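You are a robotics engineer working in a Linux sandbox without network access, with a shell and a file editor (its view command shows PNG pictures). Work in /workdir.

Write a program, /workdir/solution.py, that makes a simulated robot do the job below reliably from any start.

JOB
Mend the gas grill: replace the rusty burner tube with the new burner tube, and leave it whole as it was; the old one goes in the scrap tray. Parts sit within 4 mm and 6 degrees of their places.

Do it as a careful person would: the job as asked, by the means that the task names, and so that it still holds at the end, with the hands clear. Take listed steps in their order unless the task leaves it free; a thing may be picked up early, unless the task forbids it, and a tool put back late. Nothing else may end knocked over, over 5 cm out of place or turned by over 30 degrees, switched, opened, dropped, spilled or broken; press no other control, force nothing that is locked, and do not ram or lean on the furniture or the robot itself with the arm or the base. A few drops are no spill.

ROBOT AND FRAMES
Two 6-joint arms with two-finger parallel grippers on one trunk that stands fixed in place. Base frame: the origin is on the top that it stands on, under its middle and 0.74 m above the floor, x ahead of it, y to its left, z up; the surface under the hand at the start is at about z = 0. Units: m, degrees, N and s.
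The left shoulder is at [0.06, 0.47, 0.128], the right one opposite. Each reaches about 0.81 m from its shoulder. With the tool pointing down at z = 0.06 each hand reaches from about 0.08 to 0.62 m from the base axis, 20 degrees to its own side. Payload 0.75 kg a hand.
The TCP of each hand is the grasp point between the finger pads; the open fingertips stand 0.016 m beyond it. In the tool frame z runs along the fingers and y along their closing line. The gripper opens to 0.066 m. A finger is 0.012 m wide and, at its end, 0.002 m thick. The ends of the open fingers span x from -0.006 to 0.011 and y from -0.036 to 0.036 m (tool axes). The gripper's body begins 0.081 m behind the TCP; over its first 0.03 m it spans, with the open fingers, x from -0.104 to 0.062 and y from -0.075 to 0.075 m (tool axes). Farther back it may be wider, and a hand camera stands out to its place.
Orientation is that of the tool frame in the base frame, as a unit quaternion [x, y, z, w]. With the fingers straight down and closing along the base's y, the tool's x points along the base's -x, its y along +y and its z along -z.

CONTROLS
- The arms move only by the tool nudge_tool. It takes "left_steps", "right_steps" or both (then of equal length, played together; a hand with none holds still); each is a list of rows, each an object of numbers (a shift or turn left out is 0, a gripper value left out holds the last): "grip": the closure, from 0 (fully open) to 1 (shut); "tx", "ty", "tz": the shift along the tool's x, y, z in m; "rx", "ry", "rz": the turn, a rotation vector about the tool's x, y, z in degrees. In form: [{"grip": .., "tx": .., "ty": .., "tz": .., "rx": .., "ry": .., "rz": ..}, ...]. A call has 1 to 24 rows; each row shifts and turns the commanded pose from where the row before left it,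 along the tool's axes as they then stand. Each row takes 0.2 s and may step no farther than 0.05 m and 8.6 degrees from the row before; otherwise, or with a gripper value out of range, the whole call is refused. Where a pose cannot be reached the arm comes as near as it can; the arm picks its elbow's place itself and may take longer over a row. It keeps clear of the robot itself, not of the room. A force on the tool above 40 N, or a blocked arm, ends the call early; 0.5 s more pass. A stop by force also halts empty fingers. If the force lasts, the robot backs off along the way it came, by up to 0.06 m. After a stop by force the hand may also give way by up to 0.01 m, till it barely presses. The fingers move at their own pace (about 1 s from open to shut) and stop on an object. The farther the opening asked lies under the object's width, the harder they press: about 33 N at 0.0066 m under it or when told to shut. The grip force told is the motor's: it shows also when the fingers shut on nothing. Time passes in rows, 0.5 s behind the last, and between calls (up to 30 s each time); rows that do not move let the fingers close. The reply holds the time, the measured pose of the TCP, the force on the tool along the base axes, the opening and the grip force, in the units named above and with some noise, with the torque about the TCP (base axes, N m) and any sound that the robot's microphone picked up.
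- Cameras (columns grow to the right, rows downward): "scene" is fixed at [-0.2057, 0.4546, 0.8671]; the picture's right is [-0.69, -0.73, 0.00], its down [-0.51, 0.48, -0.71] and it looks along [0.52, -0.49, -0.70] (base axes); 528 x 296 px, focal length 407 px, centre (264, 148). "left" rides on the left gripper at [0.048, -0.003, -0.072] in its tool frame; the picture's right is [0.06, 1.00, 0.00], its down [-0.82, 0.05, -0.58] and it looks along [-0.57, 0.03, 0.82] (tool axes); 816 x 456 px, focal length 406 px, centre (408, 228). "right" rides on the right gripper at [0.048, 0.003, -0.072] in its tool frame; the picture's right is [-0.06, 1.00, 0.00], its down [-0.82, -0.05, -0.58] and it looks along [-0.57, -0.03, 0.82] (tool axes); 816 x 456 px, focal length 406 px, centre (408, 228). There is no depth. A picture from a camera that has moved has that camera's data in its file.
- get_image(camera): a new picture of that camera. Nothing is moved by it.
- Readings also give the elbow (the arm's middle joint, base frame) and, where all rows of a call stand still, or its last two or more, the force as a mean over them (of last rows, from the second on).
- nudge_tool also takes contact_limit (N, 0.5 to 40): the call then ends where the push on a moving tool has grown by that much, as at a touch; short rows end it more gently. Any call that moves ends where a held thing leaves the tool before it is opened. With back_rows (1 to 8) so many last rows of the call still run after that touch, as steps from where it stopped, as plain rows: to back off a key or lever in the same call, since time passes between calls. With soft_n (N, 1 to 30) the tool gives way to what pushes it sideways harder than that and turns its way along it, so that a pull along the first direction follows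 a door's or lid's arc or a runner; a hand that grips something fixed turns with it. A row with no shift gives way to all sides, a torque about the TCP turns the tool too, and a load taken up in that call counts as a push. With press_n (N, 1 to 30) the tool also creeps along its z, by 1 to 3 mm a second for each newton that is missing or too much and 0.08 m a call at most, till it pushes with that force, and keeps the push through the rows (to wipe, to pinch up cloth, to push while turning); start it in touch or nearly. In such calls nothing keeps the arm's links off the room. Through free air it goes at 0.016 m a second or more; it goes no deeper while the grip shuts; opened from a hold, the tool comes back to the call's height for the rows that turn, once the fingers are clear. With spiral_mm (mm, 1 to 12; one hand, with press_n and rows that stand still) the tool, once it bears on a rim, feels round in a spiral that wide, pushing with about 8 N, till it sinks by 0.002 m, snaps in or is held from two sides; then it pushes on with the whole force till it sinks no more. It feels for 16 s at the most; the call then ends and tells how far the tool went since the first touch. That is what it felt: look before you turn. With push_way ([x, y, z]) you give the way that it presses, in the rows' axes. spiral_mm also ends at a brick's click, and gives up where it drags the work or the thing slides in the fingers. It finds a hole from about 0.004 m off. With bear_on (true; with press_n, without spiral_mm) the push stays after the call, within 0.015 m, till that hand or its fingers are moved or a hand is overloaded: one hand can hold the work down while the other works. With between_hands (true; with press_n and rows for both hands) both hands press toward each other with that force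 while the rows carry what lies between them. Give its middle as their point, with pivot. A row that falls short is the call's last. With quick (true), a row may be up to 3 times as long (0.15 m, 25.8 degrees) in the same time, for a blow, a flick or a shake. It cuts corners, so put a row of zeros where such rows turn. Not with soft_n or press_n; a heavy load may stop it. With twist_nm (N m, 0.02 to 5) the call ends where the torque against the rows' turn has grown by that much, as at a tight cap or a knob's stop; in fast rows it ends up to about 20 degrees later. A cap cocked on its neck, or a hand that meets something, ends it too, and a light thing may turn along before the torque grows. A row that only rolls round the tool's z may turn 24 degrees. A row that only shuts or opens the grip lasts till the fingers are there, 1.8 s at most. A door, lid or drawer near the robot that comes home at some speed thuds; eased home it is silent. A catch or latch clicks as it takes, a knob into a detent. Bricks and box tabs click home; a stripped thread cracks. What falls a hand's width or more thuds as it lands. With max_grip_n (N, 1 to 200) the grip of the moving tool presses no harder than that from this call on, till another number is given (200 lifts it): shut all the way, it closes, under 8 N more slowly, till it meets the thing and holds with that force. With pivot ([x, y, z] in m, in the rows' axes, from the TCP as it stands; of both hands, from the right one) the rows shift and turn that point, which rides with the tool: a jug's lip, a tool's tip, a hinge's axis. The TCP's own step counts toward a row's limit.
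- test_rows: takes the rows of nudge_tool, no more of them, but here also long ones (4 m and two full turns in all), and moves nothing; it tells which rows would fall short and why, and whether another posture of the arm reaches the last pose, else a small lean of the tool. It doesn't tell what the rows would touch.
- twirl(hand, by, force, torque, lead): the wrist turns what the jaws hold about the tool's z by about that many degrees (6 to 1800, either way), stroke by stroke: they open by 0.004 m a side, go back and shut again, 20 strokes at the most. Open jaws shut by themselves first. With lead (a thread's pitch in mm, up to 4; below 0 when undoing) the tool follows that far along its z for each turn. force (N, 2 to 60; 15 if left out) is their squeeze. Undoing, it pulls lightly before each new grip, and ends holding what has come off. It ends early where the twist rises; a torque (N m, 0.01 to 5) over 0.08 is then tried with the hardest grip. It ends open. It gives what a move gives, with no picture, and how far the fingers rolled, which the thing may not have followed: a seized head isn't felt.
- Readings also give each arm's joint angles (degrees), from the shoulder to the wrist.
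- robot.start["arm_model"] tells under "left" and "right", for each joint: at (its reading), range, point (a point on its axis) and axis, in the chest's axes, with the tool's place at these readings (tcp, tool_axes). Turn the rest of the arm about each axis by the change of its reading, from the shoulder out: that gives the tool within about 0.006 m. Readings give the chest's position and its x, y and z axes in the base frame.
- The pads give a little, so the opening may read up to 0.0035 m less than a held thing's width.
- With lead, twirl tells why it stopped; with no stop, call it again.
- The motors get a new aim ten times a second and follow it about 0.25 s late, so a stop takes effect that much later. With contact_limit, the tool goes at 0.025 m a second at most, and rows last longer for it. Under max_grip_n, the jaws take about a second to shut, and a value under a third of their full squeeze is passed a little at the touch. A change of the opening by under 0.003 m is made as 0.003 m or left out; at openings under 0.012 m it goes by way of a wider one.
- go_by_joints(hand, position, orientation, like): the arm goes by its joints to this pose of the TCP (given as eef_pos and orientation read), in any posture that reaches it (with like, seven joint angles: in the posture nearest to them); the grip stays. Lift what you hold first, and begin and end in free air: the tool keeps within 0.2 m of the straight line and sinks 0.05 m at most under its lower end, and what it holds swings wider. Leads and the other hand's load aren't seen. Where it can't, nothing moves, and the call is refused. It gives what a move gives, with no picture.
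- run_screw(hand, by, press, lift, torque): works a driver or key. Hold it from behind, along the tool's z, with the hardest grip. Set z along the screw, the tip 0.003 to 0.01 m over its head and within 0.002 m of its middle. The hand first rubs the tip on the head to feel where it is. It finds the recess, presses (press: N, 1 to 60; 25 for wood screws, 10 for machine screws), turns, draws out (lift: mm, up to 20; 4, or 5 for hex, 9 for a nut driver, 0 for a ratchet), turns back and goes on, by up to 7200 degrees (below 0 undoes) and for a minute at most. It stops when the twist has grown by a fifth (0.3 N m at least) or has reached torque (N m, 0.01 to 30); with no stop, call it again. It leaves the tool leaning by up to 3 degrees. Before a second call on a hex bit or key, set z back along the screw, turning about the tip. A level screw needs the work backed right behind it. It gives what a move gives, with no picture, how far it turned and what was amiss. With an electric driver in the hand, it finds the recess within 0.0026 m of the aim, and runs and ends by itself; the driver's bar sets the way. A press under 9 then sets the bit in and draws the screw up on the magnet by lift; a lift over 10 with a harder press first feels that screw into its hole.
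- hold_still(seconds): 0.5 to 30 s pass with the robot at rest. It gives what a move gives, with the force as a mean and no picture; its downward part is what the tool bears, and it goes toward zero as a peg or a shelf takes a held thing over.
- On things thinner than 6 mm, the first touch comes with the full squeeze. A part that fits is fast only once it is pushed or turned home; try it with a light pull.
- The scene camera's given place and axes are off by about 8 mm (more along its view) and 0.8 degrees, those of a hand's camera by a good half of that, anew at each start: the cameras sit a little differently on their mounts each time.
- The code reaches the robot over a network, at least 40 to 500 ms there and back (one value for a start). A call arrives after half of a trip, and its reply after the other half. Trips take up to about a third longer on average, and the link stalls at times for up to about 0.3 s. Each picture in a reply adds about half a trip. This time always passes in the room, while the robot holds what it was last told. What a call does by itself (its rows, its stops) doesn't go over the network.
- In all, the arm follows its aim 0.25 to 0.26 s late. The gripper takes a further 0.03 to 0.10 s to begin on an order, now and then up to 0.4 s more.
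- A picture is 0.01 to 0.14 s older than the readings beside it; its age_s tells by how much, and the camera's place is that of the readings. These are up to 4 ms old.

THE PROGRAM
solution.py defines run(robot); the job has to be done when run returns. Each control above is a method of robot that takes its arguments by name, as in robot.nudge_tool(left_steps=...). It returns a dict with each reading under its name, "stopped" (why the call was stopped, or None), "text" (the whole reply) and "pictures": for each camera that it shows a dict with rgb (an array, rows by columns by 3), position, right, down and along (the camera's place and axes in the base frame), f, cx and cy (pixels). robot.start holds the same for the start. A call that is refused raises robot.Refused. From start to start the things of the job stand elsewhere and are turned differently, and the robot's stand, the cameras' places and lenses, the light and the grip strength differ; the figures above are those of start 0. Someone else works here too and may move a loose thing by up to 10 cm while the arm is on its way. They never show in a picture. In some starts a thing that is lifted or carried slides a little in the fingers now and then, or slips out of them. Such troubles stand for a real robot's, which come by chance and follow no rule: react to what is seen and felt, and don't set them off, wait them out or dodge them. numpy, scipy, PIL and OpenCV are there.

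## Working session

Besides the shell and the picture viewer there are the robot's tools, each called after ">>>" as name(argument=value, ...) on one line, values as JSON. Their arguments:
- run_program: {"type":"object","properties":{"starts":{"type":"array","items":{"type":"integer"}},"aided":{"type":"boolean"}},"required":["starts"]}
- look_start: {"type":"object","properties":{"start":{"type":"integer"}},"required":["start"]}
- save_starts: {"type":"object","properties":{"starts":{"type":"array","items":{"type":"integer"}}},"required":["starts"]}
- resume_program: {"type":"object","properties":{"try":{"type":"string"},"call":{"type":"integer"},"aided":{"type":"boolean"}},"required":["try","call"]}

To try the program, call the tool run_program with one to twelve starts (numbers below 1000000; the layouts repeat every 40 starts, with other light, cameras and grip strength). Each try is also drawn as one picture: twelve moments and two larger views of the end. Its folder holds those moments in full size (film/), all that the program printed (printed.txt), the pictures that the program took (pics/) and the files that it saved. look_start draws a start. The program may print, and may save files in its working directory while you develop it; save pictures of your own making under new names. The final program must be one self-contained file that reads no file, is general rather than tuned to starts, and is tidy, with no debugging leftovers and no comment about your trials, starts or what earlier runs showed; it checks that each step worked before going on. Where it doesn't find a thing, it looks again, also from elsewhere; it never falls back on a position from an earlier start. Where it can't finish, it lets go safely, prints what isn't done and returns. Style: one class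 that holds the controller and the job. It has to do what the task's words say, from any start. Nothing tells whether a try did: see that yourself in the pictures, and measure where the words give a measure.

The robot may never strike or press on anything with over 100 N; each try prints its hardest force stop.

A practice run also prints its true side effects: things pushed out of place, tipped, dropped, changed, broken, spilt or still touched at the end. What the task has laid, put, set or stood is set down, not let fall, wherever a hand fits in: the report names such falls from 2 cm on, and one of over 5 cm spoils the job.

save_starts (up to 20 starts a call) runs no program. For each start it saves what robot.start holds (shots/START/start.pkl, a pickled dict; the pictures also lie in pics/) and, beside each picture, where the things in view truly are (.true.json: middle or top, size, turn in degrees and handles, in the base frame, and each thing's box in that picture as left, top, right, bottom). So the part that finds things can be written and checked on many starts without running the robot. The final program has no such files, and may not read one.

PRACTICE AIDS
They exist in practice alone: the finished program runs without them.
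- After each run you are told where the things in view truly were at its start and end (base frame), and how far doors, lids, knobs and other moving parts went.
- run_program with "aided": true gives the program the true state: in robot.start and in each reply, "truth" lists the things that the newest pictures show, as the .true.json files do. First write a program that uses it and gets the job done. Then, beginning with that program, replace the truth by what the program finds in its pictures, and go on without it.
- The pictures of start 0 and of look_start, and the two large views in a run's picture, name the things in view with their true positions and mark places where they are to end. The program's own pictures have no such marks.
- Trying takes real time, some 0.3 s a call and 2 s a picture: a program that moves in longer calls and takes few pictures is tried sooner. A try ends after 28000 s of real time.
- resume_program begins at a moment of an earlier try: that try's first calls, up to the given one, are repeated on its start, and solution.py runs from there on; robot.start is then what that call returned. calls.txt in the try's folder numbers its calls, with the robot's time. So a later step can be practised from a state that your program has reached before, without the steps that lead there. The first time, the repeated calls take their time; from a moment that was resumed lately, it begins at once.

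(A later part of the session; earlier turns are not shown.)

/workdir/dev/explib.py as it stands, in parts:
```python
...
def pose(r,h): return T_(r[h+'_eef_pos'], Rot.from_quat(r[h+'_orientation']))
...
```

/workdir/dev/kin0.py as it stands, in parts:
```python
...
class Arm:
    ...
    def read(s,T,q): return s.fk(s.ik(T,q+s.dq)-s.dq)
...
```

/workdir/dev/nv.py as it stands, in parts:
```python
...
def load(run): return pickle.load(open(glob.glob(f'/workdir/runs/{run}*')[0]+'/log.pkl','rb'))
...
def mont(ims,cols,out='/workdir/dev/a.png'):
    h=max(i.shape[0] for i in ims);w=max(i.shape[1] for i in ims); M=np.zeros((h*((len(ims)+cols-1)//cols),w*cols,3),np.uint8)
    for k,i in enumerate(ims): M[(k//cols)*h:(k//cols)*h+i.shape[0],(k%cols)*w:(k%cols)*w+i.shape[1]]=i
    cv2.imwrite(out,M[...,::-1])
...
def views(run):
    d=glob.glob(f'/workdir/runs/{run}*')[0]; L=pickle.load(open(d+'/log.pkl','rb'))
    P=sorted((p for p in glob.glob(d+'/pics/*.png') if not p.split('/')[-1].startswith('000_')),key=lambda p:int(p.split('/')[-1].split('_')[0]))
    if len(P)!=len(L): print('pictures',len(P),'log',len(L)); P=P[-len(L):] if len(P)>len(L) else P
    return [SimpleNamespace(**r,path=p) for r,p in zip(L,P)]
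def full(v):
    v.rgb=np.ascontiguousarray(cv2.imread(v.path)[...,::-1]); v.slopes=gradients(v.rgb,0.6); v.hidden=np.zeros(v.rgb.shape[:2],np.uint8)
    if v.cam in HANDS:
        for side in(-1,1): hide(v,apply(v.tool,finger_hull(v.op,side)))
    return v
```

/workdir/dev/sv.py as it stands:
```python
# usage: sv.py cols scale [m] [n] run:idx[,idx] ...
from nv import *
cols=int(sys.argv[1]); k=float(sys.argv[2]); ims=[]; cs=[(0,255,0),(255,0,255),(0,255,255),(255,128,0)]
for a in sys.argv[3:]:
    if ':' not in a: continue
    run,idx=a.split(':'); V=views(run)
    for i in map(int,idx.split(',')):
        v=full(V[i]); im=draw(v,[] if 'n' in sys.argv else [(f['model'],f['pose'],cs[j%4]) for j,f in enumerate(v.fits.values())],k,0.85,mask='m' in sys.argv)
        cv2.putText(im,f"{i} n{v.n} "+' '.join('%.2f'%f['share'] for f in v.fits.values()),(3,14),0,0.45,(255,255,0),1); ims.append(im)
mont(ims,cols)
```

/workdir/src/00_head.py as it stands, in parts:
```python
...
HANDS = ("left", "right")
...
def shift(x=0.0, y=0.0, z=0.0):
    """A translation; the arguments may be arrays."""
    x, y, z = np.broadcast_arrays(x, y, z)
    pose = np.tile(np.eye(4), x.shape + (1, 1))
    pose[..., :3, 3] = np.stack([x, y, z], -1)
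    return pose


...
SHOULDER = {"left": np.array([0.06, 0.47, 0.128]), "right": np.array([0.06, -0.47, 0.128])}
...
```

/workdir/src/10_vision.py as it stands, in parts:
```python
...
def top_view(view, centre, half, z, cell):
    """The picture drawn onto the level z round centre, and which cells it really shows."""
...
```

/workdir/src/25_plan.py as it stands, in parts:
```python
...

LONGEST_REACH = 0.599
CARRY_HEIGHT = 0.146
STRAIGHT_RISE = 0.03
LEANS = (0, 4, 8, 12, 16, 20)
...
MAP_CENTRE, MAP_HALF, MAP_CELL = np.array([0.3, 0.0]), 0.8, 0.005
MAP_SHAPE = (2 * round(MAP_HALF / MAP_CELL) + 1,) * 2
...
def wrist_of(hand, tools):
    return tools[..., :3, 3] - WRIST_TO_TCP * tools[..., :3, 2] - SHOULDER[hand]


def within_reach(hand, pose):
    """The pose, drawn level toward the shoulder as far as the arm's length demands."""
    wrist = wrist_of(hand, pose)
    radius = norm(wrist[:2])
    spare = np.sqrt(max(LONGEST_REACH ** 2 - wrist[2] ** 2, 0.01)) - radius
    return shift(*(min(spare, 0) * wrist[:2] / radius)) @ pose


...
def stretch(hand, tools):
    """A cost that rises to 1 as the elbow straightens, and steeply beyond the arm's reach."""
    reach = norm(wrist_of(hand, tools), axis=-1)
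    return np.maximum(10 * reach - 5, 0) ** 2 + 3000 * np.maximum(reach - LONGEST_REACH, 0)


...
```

```bash
cd /workdir && cat runs/014_start3/printed.txt | cut -c1-260 | head -120; cat dev/e10.py
```

```text
[38 v10] calibrated [0.5 0.8 0.7 0.4 0.9 1.1 1.1 0.9] (0.240 0.066 0.000 yaw -89 tilt 0.0)
[57 v16] recognise scrap tray False 0.62/55   
[57 v16] recognise scrap tray True 0.96/60 (0.345 -0.357 0.003 yaw 99 tilt 0.4)  TRUE err [-6.2 -0.5  2.9] yaw -0 tilt 0
[57 v16] recognise new tube False 0.62/55 0.44/87   
[57 v16] recognise new tube False 0.96/60 0.21/56   
[57 v16] recognise new tube False 0.53/86   
[57 v16] recognise new tube False 0.42/83   
[57 v16] recognise new tube False 0.33/89   
[57 v16] recognise new tube False 0.33/90   
[61 v17] recognise new tube True 0.96/190 (0.501 -0.117 -0.000 yaw 39 tilt 0.3)  TRUE err [-4.1  0.3 -0.3] yaw -0 tilt 0
[61 v17] lies_at grate table False
[61 v17] PLAN grate table -> table left 1.6 (-0 p16 r0 y0) (0.525 0.575 0.000 yaw 75 tilt 0.0)
[66 v18] recognise grate True 0.84/112 (0.240 -0.016 0.108 yaw -89 tilt 0.5) [-1.3 -1.5  1.1 -0.  -0.5 -0. ] TRUE err [-7.1  0.7  1.1] yaw -0 tilt 0
[72 v19]   settle 3 [-0.1 -0.2 -1.7] 0.43
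[74 v19]   settle 2 [-0.1  0.1 -1. ] 0.17
[76 v20]  in hand 0.78/72 op 0.0484 slide [-0.2  0.2 -0.5 -0.  -0.2  0.1] at [-2.4 -2.7  1.2 -0.1 -0.4 -0.1] F [ 1.6 -3.3 -0.1] TRUE err [-7.3  1.8  1.2] yaw -0 tilt 0
[79 v21]  in hand 0.78/71 op 0.0484 slide [ 0.4 -0.1 -0.2  0.1 -2.   0.2] at [-4.1 -5.5 30.9 -0.4 -1.5 -0.1] F [ 1.  -0.8 -5.7] TRUE err [-7.1  1.6  0.9] yaw -0 tilt 1
[79 v21]  grill 0.78/71 0.63/13 None
[83 v22] LOST grate 0.40/37 0.0484
   ! 84 nudge_tool None ['heard: thud']
[88 v23] recognise grate True 0.84/255 (0.521 0.577 -0.002 yaw 75 tilt 0.1) [   9.4   -0.1 -134.7   -0.2   -2.7   -0.3] TRUE err [-3.  -1.3 -1.5] yaw -0 tilt 0
[88 v23] lies_at grate table True
[88 v23] lies_at heat shield table False
[88 v23] PLAN heat shield table -> table left 1.1 (+90 p21 r0 y-2) (0.420 0.365 0.000 yaw -120 tilt 0.0)
   ! 91 nudge_tool None ["left hand out of reach, approached as far as the arm can: row 17 (row 17: the arm would meet the robot's body; short by 0.003 m and 0.0 degrees)"]
[92 v24] recognise heat shield True 0.95/102 (0.241 -0.018 0.076 yaw -89 tilt 0.3) [ 0.8 -0.8  1.4 -0.2 -0.2  0. ] TRUE err [-6.3 -1.4  1.4] yaw -0 tilt 0
   ! 94 nudge_tool None ["left hand out of reach, approached as far as the arm can: row 1 (row 1: the arm would meet the robot's body; short by 0.018 m and 1.0 degrees)"]
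   ! 97 nudge_tool None ["left hand out of reach, approached as far as the arm can: row 2 (row 2: the arm would meet the robot's body; short by 0.004 m and 0.0 degrees)"]
[97 v25]   settle 2 [ 8.7 11.  31.2] 1.91
   ! 98 nudge_tool None ["left hand out of reach, approached as far as the arm can: row 1 (row 1: the arm would meet the robot's body; short by 0.009 m and 1.0 degrees)"]
[98 v25]   settle 1 [ 8.5 11.1 54.8] 1.94
[100 v26] LOST heat shield 0.98/59 0.0
   ! 102 nudge_tool None ["left hand out of reach, approached as far as the arm can: row 7 (row 7: the arm would meet the robot's body; short by 0.01 m and 1.0 degrees)"]
[108 v27] recognise heat shield True 0.87/165 (0.242 -0.017 0.075 yaw -89 tilt 1.6) [-0.7  1.1  1.3  0.4  1.5 -0.1] TRUE err [-5.3 -0.7 -0.2] yaw -0 tilt 0
[108 v27] lies_at heat shield table False
[108 v27] PLAN heat shield table -> table left 1.2 (+90 p21 r0 y-2) (0.420 0.365 0.000 yaw -120 tilt 0.0)
   ! 113 nudge_tool None ["left hand out of reach, approached as far as the arm can: row 17 (row 17: the arm would meet the robot's body; short by 0.004 m and 0.0 degrees)"]
[114 v28] recognise heat shield True 0.95/101 (0.241 -0.018 0.076 yaw -89 tilt 0.2) [ 1.  -1.   1.7 -0.2 -1.7 -0.1] TRUE err [-6.2 -1.4  1.4] yaw -0 tilt 0
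   ! 116 nudge_tool None ["left hand out of reach, approached as far as the arm can: row 1 (row 1: the arm would meet the robot's body; short by 0.025 m and 3.0 degrees)"]
   ! 119 nudge_tool None ["left hand out of reach, approached as far as the arm can: row 1 (row 1: the arm would meet the robot's body; short by 0.006 m and 0.0 degrees)"]
[119 v29]   settle 2 [ 7.4 18.2 39.8] 3.11
   ! 120 nudge_tool None ["left hand out of reach, approached as far as the arm can: row 1 (row 1: the arm would meet the robot's body; short by 0.009 m and 0.0 degrees)"]
[120 v29]   settle 1 [ 7.4 17.7 64.3] 3.12
[122 v30] LOST heat shield 0.92/61 0.0
   ! 124 nudge_tool None ["left hand out of reach, approached as far as the arm can: row 5 (row 5: the arm would meet the robot's body; short by 0.005 m and 0.0 degrees)"]
[130 v31] recognise heat shield True 0.86/160 (0.241 -0.017 0.075 yaw -89 tilt 1.7) [-0.1  0.8  2.2  0.4  1.5 -0.2] TRUE err [-5.5 -0.7 -0.2] yaw -0 tilt 0
[130 v31] lies_at heat shield table False
[130 v31] PLAN heat shield table -> table left 1.2 (+90 p21 r0 y-2) (0.420 0.365 0.000 yaw -120 tilt 0.0)
   ! 135 nudge_tool None ["left hand out of reach, approached as far as the arm can: row 18 (row 18: the arm would meet the robot's body; short by 0.005 m and 0.0 degrees)"]
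[136 v32] recognise heat shield True 0.93/98 (0.241 -0.018 0.077 yaw -89 tilt 0.3) [ 1.  -0.5  1.9 -0.3 -1.8  0. ] TRUE err [-6.  -1.4  1.8] yaw -0 tilt 0
   ! 138 nudge_tool None ["left hand out of reach, approached as far as the arm can: row 1 (row 1: the arm would meet the robot's body; short by 0.024 m and 3.0 degrees)"]
   ! 141 nudge_tool None ["left hand out of reach, approached as far as the arm can: row 2 (row 2: the arm would meet the robot's body; short by 0.005 m and 0.0 degrees)"]
[141 v33]   settle 2 [ 6.8 16.2 40.3] 2.85
   ! 142 nudge_tool None ["left hand out of reach, approached as far as the arm can: row 1 (row 1: the arm would meet the robot's body; short by 0.009 m and 1.0 degrees)"]
[142 v33]   settle 1 [ 6.8 15.8 64.7] 2.75
[144 v34] LOST heat shield 0.97/58 0.0
   ! 146 nudge_tool None ["left hand out of reach, approached as far as the arm can: row 1 (row 1: the arm would meet the robot's body; short by 0.003 m and 0.0 degrees)"]
[152 v35] recognise heat shield True 0.86/161 (0.242 -0.018 0.075 yaw -89 tilt 1.4) [-0.   1.4  0.9  0.4  1.2 -0.1] TRUE err [-5.2 -0.9 -0. ] yaw -0 tilt 0
[152 v35] lies_at heat shield table False
[152 v35] PLAN heat shield table -> table left 1.2 (+90 p21 r0 y-2) (0.420 0.365 0.000 yaw -120 tilt 0.0)
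   ! 157 nudge_tool None ["left hand out of reach, approached as far as the arm can: row 18 (row 18: the arm would meet the robot's body; short by 0.005 m and 0.0 degrees)"]
[158 v36] recognise heat shield True 0.95/101 (0.241 -0.018 0.076 yaw -89 tilt 0.2) [ 0.8 -1.1  1.2 -0.3 -1.5 -0. ] TRUE err [-6.2 -1.4  1.2] yaw -0 tilt 0
   ! 160 nudge_tool None ["left hand out of reach, approached as far as the arm can: row 1 (row 1: the arm would meet the robot's body; short by 0.026 m and 3.0 degrees)"]
   ! 163 nudge_tool None ["left hand out of reach, approached as far as the arm can: row 1 (row 1: the arm would meet the robot's body; short by 0.004 m and 0.0 degrees)"]
[163 v37]   settle 2 [ 6.9 17.5 38.1] 2.69
   ! 164 nudge_tool None ["left hand out of reach, approached as far as the arm can: row 1 (row 1: the arm would meet the robot's body; short by 0.012 m and 1.0 degrees)"]
[164 v37]   settle 1 [ 6.9 17.2 61.7] 2.92
[166 v38] LOST heat shield 0.96/61 0.0
   ! 168 nudge_tool None ["left hand out of reach, approached as far as the arm can: row 4 (row 4: the arm would meet the robot's body; short by 0.006 m and 0.0 degrees)"]
[174 v39] recognise heat shield True 0.87/165 (0.242 -0.017 0.075 yaw -89 tilt 1.7) [ 1.3  1.4  1.1  0.3  1.1 -0.2] TRUE err [-5.4 -0.6 -0.2] yaw -0 tilt 0
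[174 v39] lies_at heat shield table False
[174 v39] PLAN heat shield table -> table left 1.2 (+90 p21 r0 y-2) (0.420 0.365 0.000 yaw -120 tilt 0.0)
   ! 179 nudge_tool None ["left hand out of reach, approached as far as the arm can: row 17 (row 17: the arm would meet the robot's body; short by 0.006 m and 0.0 degrees)"]
[180 v40] recognise heat shield True 0.93/99 (0.241 -0.019 0.077 yaw -89 tilt 0.2) [ 1.2 -0.8  1.9 -0.2 -1.8 -0. ] TRUE err [-6.1 -1.5  1.7] yaw -0 tilt 0
   ! 182 nudge_tool None ["left hand out of reach, approached as far as the arm can: row 1 (row 1: the arm would meet the robot's body; short by 0.025 m and 3.0 degrees)"]
   ! 185 nudge_tool None ["left hand out of reach, approached as far as the arm can: row 2 (row 2: the arm would meet the robot's body; short by 0.009 m and 0.0 degrees)"]
[185 v41]   settle 2 [ 7.5 18.7 43.9] 3.05
   ! 186 nudge_tool None ["left hand out of reach, approached as far as the arm can: row 1 (row 1: the arm would meet the robot's body; short by 0.011 m and 1.0 degrees)"]
[186 v41]   settle 1 [ 7.5 18.6 68.8] 3.05
[188 v42] LOST heat shield 0.97/61 0.0
   ! 190 nudge_tool None ["left hand out of reach, approached as far as the arm can: row 7 (row 7: the arm would meet the robot's body; short by 0.009 m and 1.0 degrees)"]
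[196 v43] recognise heat shield True 0.87/162 (0.242 -0.018 0.075 yaw -89 tilt 1.5) [-3.3  1.  -1.4  0.2  2.1 -0.1] TRUE err [-5.1 -0.9 -0. ] yaw -0 tilt 0
[196 v43] lies_at heat shield table False
[196 v43] PLAN heat shield table -> table left 1.2 (+90 p21 r0 y-2) (0.420 0.365 0.000 yaw -120 tilt 0.0)
   ! 201 nudge_tool None ["left hand out of reach, approached as far as the arm can: row 18 (row 18: the arm would meet the robot's body; short by 0.006 m and 0.0 degrees)"]
[202 v44] recognise heat shield True 0.93/98 (0.241 -0.018 0.077 yaw -89 tilt 0.2) [ 0.6 -1.2  1.7 -0.2 -1.5  0. ] TRUE err [-6.3 -1.2  1.6] yaw -0 tilt 0
   ! 204 nudge_tool None ["left hand out of reach, approached as far as the arm can: row 1 (row 1: the arm would meet the robot's body; short by 0.025 m and 3.0 degrees)"]
   ! 207 nudge_tool None ["left hand out of reach, approached as far as the arm can: row 1 (row 1: the arm would meet the robot's body; short by 0.01 m and 0.0 degrees)"]
[207 v45]   settle 2 [ 7.3 19.1 42.8] 2.79
   ! 208 nudge_tool None ["left hand out of reach, approached as far as the arm can: row 1 (row 1: the arm would meet the robot's body; short by 0.009 m and 1.0 degrees)"]
[208 v45]   settle 1 [ 7.4 18.  67.8] 2.56
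[210 v46] LOST heat shield 0.95/61 0.0
   ! 212 nudge_tool None ["left hand out of reach, approached as far as the arm can: row 1 (row 1: the arm would meet the robot's body; short by 0.004 m and 0.0 degrees)"]
[218 v47] recognise heat shield True 0.87/161 (0.242 -0.017 0.075 yaw -89 tilt 1.5) [-1.4  1.1 -0.7  0.3  1.7 -0.1] TRUE err [-5.4 -0.7  0.4] yaw -0 tilt 0
[218 v47] lies_at heat shield table False
[218 v47] PLAN heat shield table -> table left 1.2 (+90 p21 r0 y-2) (0.420 0.365 0.000 yaw -120 tilt 0.0)
   ! 223 nudge_tool None ["left hand out of reach, approached as far as the arm can: row 17 (row 17: the arm would meet the robot's body; short by 0.01 m and 0.0 degrees)"]
[224 v48] recognise heat shield True 0.95/100 (0.240 -0.018 0.077 yaw -89 tilt 0.3) [ 0.9 -1.2  1.3 -0.3 -1.7  0. ] TRUE err [-6.5 -1.3  1.7] yaw -0 tilt 0
   ! 226 nudge_tool None ["left hand out of reach, approached as far as the arm can: row 1 (row 1: the arm would meet the robot's body; short by 0.033 m and 3.0 degrees)"]
   ! 229 nudge_tool None ["left hand out of reach, approached as far as the arm can: row 3 (row 3: the arm would meet the robot's body; short by 0.003 m and 0.0 degrees)"]
[229 v49]   settle 2 [ 6.3 22.8 39.2] 2.81
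   ! 230 nudge_tool None ["left hand out of reach, approached as far as the arm can: row 3 (row 3: the arm would meet the robot's body; short by 0.004 m and 0.0 degrees)"]
[230 v49]   settle 1 [ 6.7 20.4 52.1] 3.02
[232 v50] LOST heat shield 0.98/61 0.0
[240 v51] recognise heat shield True 0.87/164 (0.242 -0.017 0.075 yaw -89 tilt 1.4) [-1.3  1.4  0.2  0.2  1.5 -0. ] TRUE err [-5.3 -0.7  0.3] yaw -0 tilt 0
[240 v51] lies_at heat shield table False
[240 v51] PLAN heat shield table -> table left 1.2 (+90 p21 r0 y-2) (0.420 0.365 0.000 yaw -120 tilt 0.0)
   ! 245 nudge_tool None ["left hand out of reach, approached as far as the arm can: row 18 (row 18: the arm would meet the robot's body; short by 0.006 m and 0.0 degrees)"]
[246 v52] recognise heat shield True 0.95/101 (0.241 -0.018 0.076 yaw -89 tilt 0.2) [ 0.9 -1.1  1.2 -0.2 -1.5 -0. ] TRUE err [-6.3 -1.4  1.4] yaw -0 tilt 0
   ! 248 nudge_tool None ["left hand out of reach, approached as far as the arm can: row 1 (row 1: the arm would meet the robot's body; short by 0.021 m and 3.0 degrees)"]
   ! 251 nudge_tool None ["left hand out of reach, approached as far as the arm can: row 1 (row 1: the arm would meet the robot's body; short by 0.005 m and 0.0 degrees)"]
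[251 v53]   settle 2 [ 7.8 15.  42.1] 2.79
   ! 252 nudge_tool None ["left hand out of reach, approached as far as the arm can: row 1 (row 1: the arm would meet the robot's body; short by 0.005 m and 0.0 degrees)"]
[252 v53]   settle 1 [ 7.9 14.5 67.1] 2.66
[254 v54] LOST heat shield 0.97/59 0.0
   ! 256 nudge_tool None ["left hand out of reach, approached as far as the arm can: row 1 (row 1: the arm would meet the robot's body; short by 0.003 m and 0.0 degrees)"]
[262 v55] recognise heat shield True 0.86/160 (0.242 -0.017 0.075 yaw -89 tilt 1.6) [-1.6  0.2 -1.3 -0.1  1.8  0. ] TRUE err [-5.4 -0.8 -0.1] yaw -0 tilt 0
[262 v55] lies_at heat shield table False
[262 v55] PLAN heat shield table -> table left 1.2 (+90 p21 r0 y-2) (0.420 0.365 0.000 yaw -120 tilt 0.0)
   ! 267 nudge_tool None ["left hand out of reach, approached as far as the arm can: row 17 (row 17: the arm would meet the robot's body; short by 0.005 m and 0.0 degrees)"]
def run(robot):
    x=Dev(Spy(robot)); out=[]
    for h in HANDS: x.fold(h)
    def rows(h,poses):
        P=[read_pose(x.reply,h)]+list(poses); R=[]
        for a,b in zip(P,P[1:]):
            v=to_vector(inv(a)@b); R.append(dict(zip(ROW_KEYS,np.r_[v[:3],np.degrees(v[3:])].tolist())))
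        return R
    k=0
    for h,sg in (('left',1),('right',-1)):
        for y in ((0.0,0.1,-0.06) if h=='left' else (0.0,)):
            for z in (0.02,0.09,0.17):
                for yaw,pitch in ((0,0),(0,20),(-90,0),(-90,20),(180,0),(-45,0),(-135,0),(45,0)):
                    poses=[shift(xx,y*sg,z)@pointing_down(yaw*sg,pitch) for xx in np.arange(0.30,0.0,-0.015)]
                    q=inverse(h,poses[0]); mid=[forward(h,inverse(h,read_pose(x.reply,h))*(1-t)+q*t) for t in (0.33,0.67)]
                    try: r=robot.test_rows(**{h+'_steps':rows(h,mid+poses)})
                    except robot.Refused as e: print('refused',e); continue
                    out.append((h,y*sg,z,yaw*sg,pitch,r['text'])); k+=1
                    if k<4: print({a:b for a,b in r.items() if a!='pictures'})
    _pk.dump(out,open('probe.pkl','wb'))
```

```bash
cd /workdir && python - <<'E'
import re
p='src/25_plan.py'; s=open(p).read()
s=s.replace("LONGEST_REACH = 0.599\n","LONGEST_REACH = 0.599\nWIDEST_BEARING = 75\n")
s=s.replace('''def within_reach(hand, pose):
    """The pose, drawn level toward the shoulder as far as the arm's length demands."""
    wrist = wrist_of(hand, pose)
    radius = norm(wrist[:2])
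    spare = np.sqrt(max(LONGEST_REACH ** 2 - wrist[2] ** 2, 0.01)) - radius
    return shift(*(min(spare, 0) * wrist[:2] / radius)) @ pose
''','''def inward(hand, wrist):
    """How far the arm has swung from straight ahead toward the trunk."""
    return -np.sign(SHOULDER[hand][1]) * np.degrees(np.arctan2(wrist[..., 1], wrist[..., 0]))


def within_reach(hand, pose):
    """The pose, shifted on its level as far as the arm's length and the trunk demand."""
    wrist = wrist_of(hand, pose)
    radius = min(norm(wrist[:2]), np.sqrt(max(LONGEST_REACH ** 2 - wrist[2] ** 2, 0.01)))
    bearing = np.radians(min(inward(hand, wrist), WIDEST_BEARING)) * -np.sign(SHOULDER[hand][1])
    return shift(*(radius * np.array([np.cos(bearing), np.sin(bearing)]) - wrist[:2])) @ pose
''')
s=s.replace('''    """A cost that rises to 1 as the elbow straightens, and steeply beyond the arm's reach."""
    reach = norm(wrist_of(hand, tools), axis=-1)
    return np.maximum(10 * reach - 5, 0) ** 2 + 3000 * np.maximum(reach - LONGEST_REACH, 0)
''','''    """A cost that rises as the arm straightens or nears the trunk, and steeply where it cannot go."""
    wrist = wrist_of(hand, tools)
    reach, spare = norm(wrist, axis=-1), WIDEST_BEARING - inward(hand, wrist)
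    return (np.maximum(10 * reach - 5, 0) ** 2 + 3000 * np.maximum(reach - LONGEST_REACH, 0)
            + np.maximum(1 - spare / 3, 0) / 2 + 20 * np.maximum(-spare, 0))
''')
open(p,'w').write(s)
E
cd dev && (python p1.py $(seq 0 19) > /tmp/o1.txt & python p1.py $(seq 20 39) > /tmp/o2.txt; wait); grep -v '^   ' /tmp/o1.txt /tmp/o2.txt | cut -d: -f2-; python - <<'E'
import pickle,sys
sys.path.insert(0,'/workdir/dev')
s=pickle.load(open('/workdir/runs/014_start3/state.pkl','rb'))
for h,a in s['arm'].items(): print(h,a.offset,a.play)
E
```

```text
0 1s gra>ta:l0.4 hea>ta:l0.2 old>tr:r2.1 new>se:r3.7 hea>se:l0.2 gra>se:l0.4
1 2s gra>ta:l0.0 hea>ta:l2.0 old>tr:r3.4 new>se:r3.7 hea>se:l0.7 gra>se:l0.0
2 5s gra>ta:l0.4 hea>ta:l2.1 old>ta:l6.1 old>tr:r1.0 new>ta:r6.0 new>se:l2.8 hea>se:l0.8 gra>se:l0.4
3 1s gra>ta:l0.3 hea>ta:r0.3 old>tr:r0.3 new>se:r2.5 hea>se:r0.3 gra>se:l0.3
4 1s gra>ta:l1.9 hea>ta:r2.1 old>tr:r1.6 new>se:r3.4 hea>se:r1.3 gra>se:l1.9
5 4s gra>ta:l0.3 hea>ta:l1.4 old>ta:l4.4 old>tr:r0.2 new>ta:r4.7 new>se:l1.9 hea>se:l1.0 gra>se:l0.2
6 1s gra>ta:l1.1 hea>ta:r0.4 old>tr:r0.1 new>se:r3.1 hea>se:r0.3 gra>se:l1.1
7 7s gra>ta:l1.1 hea>ta:l1.9 old>ta:l6.2 old>tr:r0.4 new>ta:r5.1 new>se:l2.2 hea>se:l0.5 gra>se:l0.6
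8 1s gra>ta:l1.7 hea>ta:l0.6 old>tr:r3.1 new>se:r3.8 hea>se:l0.6 gra>se:l1.7
9 3s gra>ta:l0.4 hea>ta:r0.5 old>tr:r0.5 new>ta:r13.4 new>se:r1.0 hea>se:r0.5 gra>se:l0.4
10 4s gra>ta:l0.4 hea>ta:l1.2 old>ta:l7.5 old>tr:r2.1 new>ta:r5.0 new>se:l2.1 hea>se:l0.8 gra>se:l0.4
11 1s gra>ta:l0.2 hea>ta:l0.4 old>tr:r1.4 new>se:r2.0 hea>se:l0.4 gra>se:l0.2
12 2s gra>ta:l0.2 hea>ta:l2.7 old>tr:r3.4 new>se:r3.8 hea>se:l1.8 gra>se:l0.2
13 4s gra>ta:l1.3 hea>ta:l1.3 old>ta:l4.5 old>tr:r0.7 new>ta:r4.5 new>se:l1.0 hea>se:l0.4 gra>se:l1.3
14 3s gra>ta:l1.9 hea>ta:l1.7 old>ta:l4.8 old>tr:r1.0 new>se:l2.4 hea>se:l0.7 gra>se:l1.1
15 5s gra>ta:l1.1 hea>ta:l1.9 old>ta:l3.3 old>tr:r0.2 new>ta:r3.8 new>se:l0.8 hea>se:l0.8 gra>se:l0.7
16 1s gra>ta:l0.4 hea>ta:l0.3 old>tr:r1.2 new>se:r3.5 hea>se:l0.3 gra>se:l0.4
17 3s gra>ta:l0.3 hea>ta:l1.9 old>ta:l5.8 old>tr:r0.7 new>ta:r5.1 new>se:l2.4 hea>se:l1.5 gra>se:l0.3
18 6s gra>ta:l0.1 hea>ta:l2.6 old>tr:r3.4 new>ta:r6.2 new>se:r3.6 hea>se:l1.2 gra>se:l0.1
19 1s gra>ta:l0.7 hea>ta:r2.5 old>tr:r3.0 new>se:r4.4 hea>se:r2.5 gra>se:l0.7
20 1s gra>ta:l1.0 hea>ta:r0.9 old>tr:r0.1 new>se:r1.0 hea>se:r0.2 gra>se:l1.0
21 5s gra>ta:l0.3 hea>ta:l1.3 old>ta:l7.4 old>tr:r0.9 new>ta:r6.5 new>se:l3.0 hea>se:l1.2 gra>se:l0.3
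22 1s gra>ta:l2.6 hea>ta:r1.6 old>tr:r1.0 new>se:r1.5 hea>se:r0.7 gra>se:l2.6
23 1s gra>ta:l1.8 hea>ta:r0.5 old>tr:r0.1 new>se:r2.5 hea>se:r0.4 gra>se:l1.8
24 5s gra>ta:l1.1 hea>ta:l2.2 old>ta:l3.4 old>tr:r0.1 new>ta:r3.4 new>se:l0.8 hea>se:l1.2 gra>se:l0.9
25 4s gra>ta:l0.7 hea>ta:l1.0 old>tr:r3.1 new>ta:r7.0 new>se:r3.1 hea>se:l1.0 gra>se:l0.6
26 4s gra>ta:l1.2 hea>ta:l2.7 old>ta:l4.3 old>tr:r0.4 new>ta:r4.7 new>se:l1.2 hea>se:l1.9 gra>se:l0.7
27 4s gra>ta:l0.3 hea>ta:l1.8 old>ta:l6.1 old>tr:r0.4 new>ta:r6.7 new>se:l3.0 hea>se:l1.4 gra>se:l0.3
28 1s gra>ta:l0.2 hea>ta:l0.6 old>tr:r1.8 new>se:r3.0 hea>se:l0.6 gra>se:l0.2
29 1s gra>ta:r2.6 hea>ta:r7.5 old>tr:r0.1 new>se:r0.5 hea>se:r5.9 gra>se:r1.4
30 2s gra>ta:l0.6 hea>ta:l0.3 old>tr:r3.4 new>se:r3.7 hea>se:l0.3 gra>se:l0.6
31 2s gra>ta:l0.6 hea>ta:l1.9 old>ta:l6.0 old>tr:r1.8 new>se:l2.9 hea>se:l1.5 gra>se:l0.5
32 5s gra>ta:l1.7 hea>ta:l3.7 old>ta:l5.0 old>tr:r0.6 new>ta:r4.4 new>se:l1.4 hea>se:l2.8 gra>se:l0.9
33 1s gra>ta:l0.5 hea>ta:r0.6 old>tr:r0.6 new>se:r1.0 hea>se:r0.6 gra>se:l0.5
34 2s gra>ta:l1.0 hea>ta:l2.7 old>ta:l9.6 old>tr:r2.6 new>se:l2.3 hea>se:l1.8 gra>se:l0.6
35 1s gra>ta:l0.4 hea>ta:l0.2 old>tr:r0.8 new>se:r1.1 hea>se:l0.2 gra>se:l0.4
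36 1s gra>ta:l1.5 hea>ta:r0.9 old>tr:r0.1 new>se:r3.2 hea>se:r0.4 gra>se:l1.5
37 1s gra>ta:r0.6 hea>ta:l0.5 old>tr:r0.6 new>se:r3.0 hea>se:l0.5 gra>se:r0.8
38 1s gra>ta:l0.8 hea>ta:r2.7 old>tr:r2.5 new>se:r2.5 hea>se:r2.0 gra>se:l0.8
39 1s gra>ta:l0.5 hea>ta:r1.2 old>tr:r0.8 new>se:r1.0 hea>se:r0.8 gra>se:l0.5
left [ 0.1375282  -0.30662411  0.87345598  0.69458838 -0.40172028  0.57403267] [0.14646816 0.55209275 0.44445011 0.12137578 0.17439761 0.12177926]
right [-0.81410565 -0.15478314  0.32420395  1.67170969  0.37740674  2.6527699 ] [0.13762207 0.43161949 0.37167448 0.07640076 0.13935624 0.0843714 ]
```

```bash
cd /workdir/dev && python sv.py 2 0.9 014:20,21,22,23,24,25
```

```text
(no output)
```

View /workdir/dev/a.png

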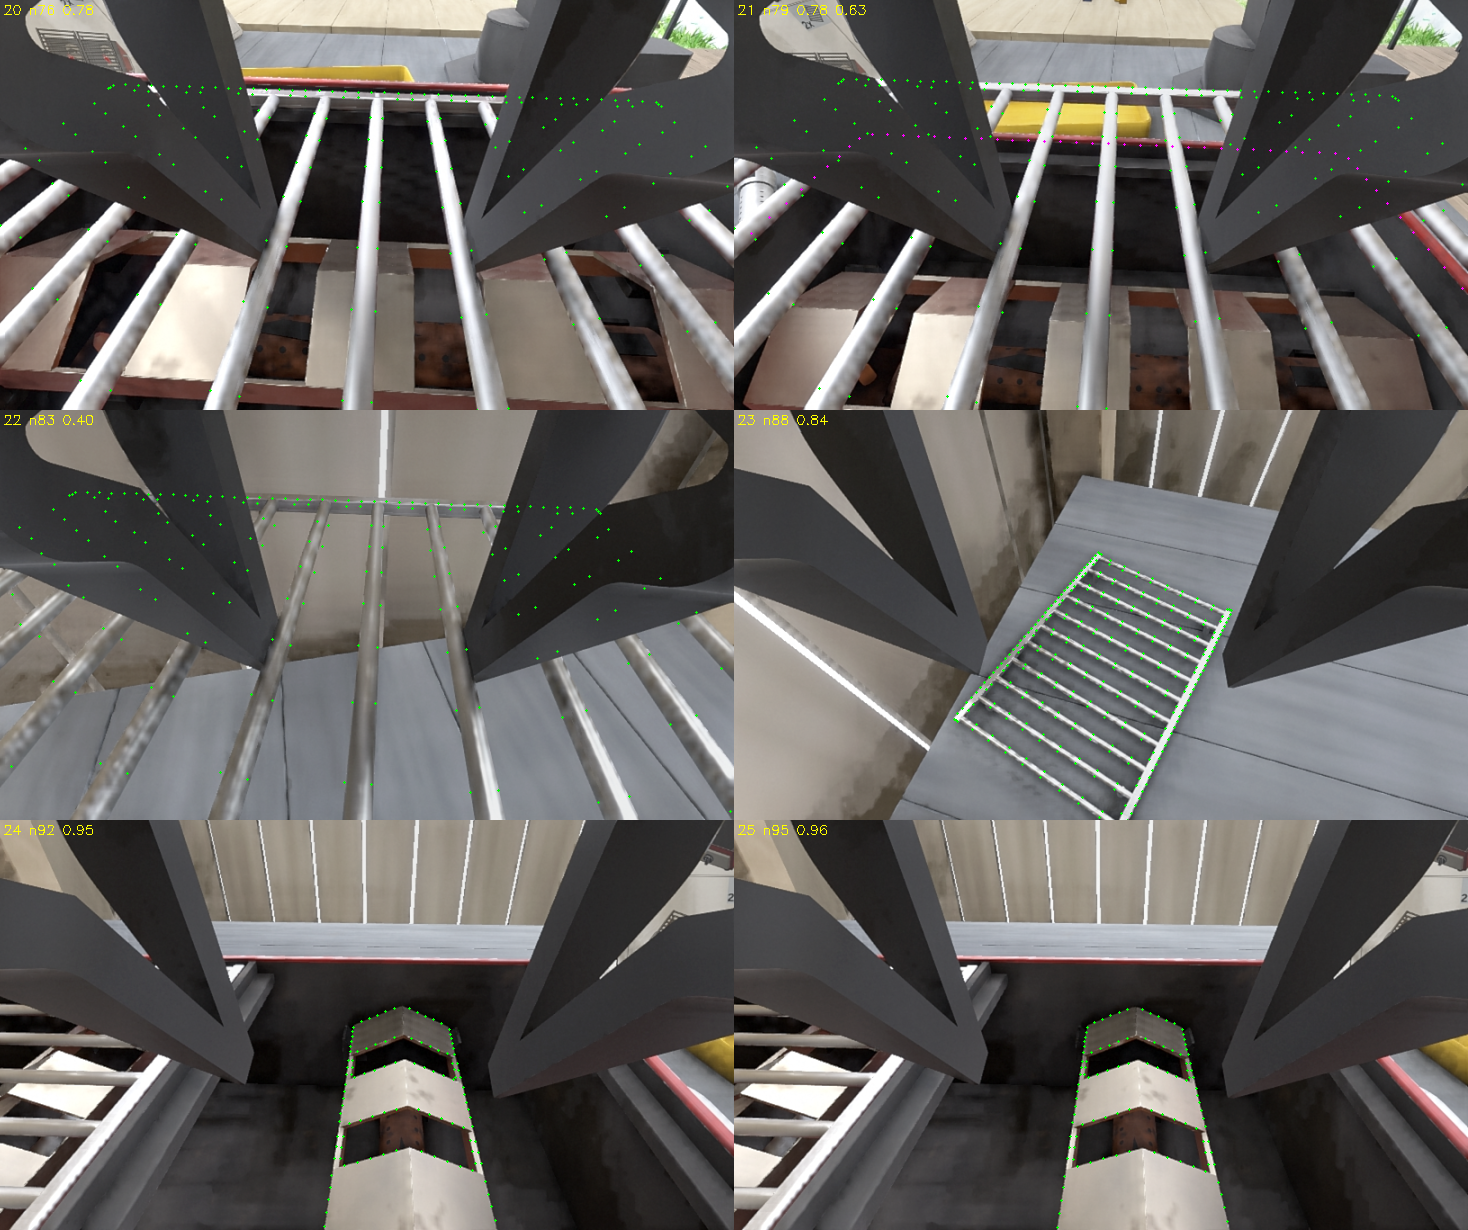

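```bash
cd /workdir/dev && cat > bm.py <<'E'
from nv import *
ims=[]
for run in sys.argv[1:]:
    d=glob.glob(f'/workdir/runs/{run}*')[0]; s=pickle.load(open(d+'/state.pkl','rb')); V=views(run)
    acc=np.zeros(MAP_SHAPE+(3,),np.uint8); best=np.full(MAP_SHAPE,9.)
    x, y = np.meshgrid(*(np.linspace(c - MAP_HALF, c + MAP_HALF, MAP_SHAPE[0]) for c in MAP_CENTRE))
    for v in V[:17]:
        if v.cam not in HANDS: continue
        full(v); rgb,sh=top_view(v,MAP_CENTRE,MAP_HALF,0,MAP_CELL); dd=np.hypot(x-v.pose[0,3],y-v.pose[1,3]); m=sh&(dd<best); acc[m]=rgb[m]; best[m]=dd[m]
    b=acc.copy(); b[~s['bare']]=b[~s['bare']]//2+np.array([100,0,0],np.uint8)
    for im in (acc,b): ims.append(cv2.resize(np.ascontiguousarray(im.transpose(1,0,2)[::-1,::-1][40:260]),None,fx=2,fy=2))
mont(ims,2)
E
python bm.py 014
```

```text
(no output)
```

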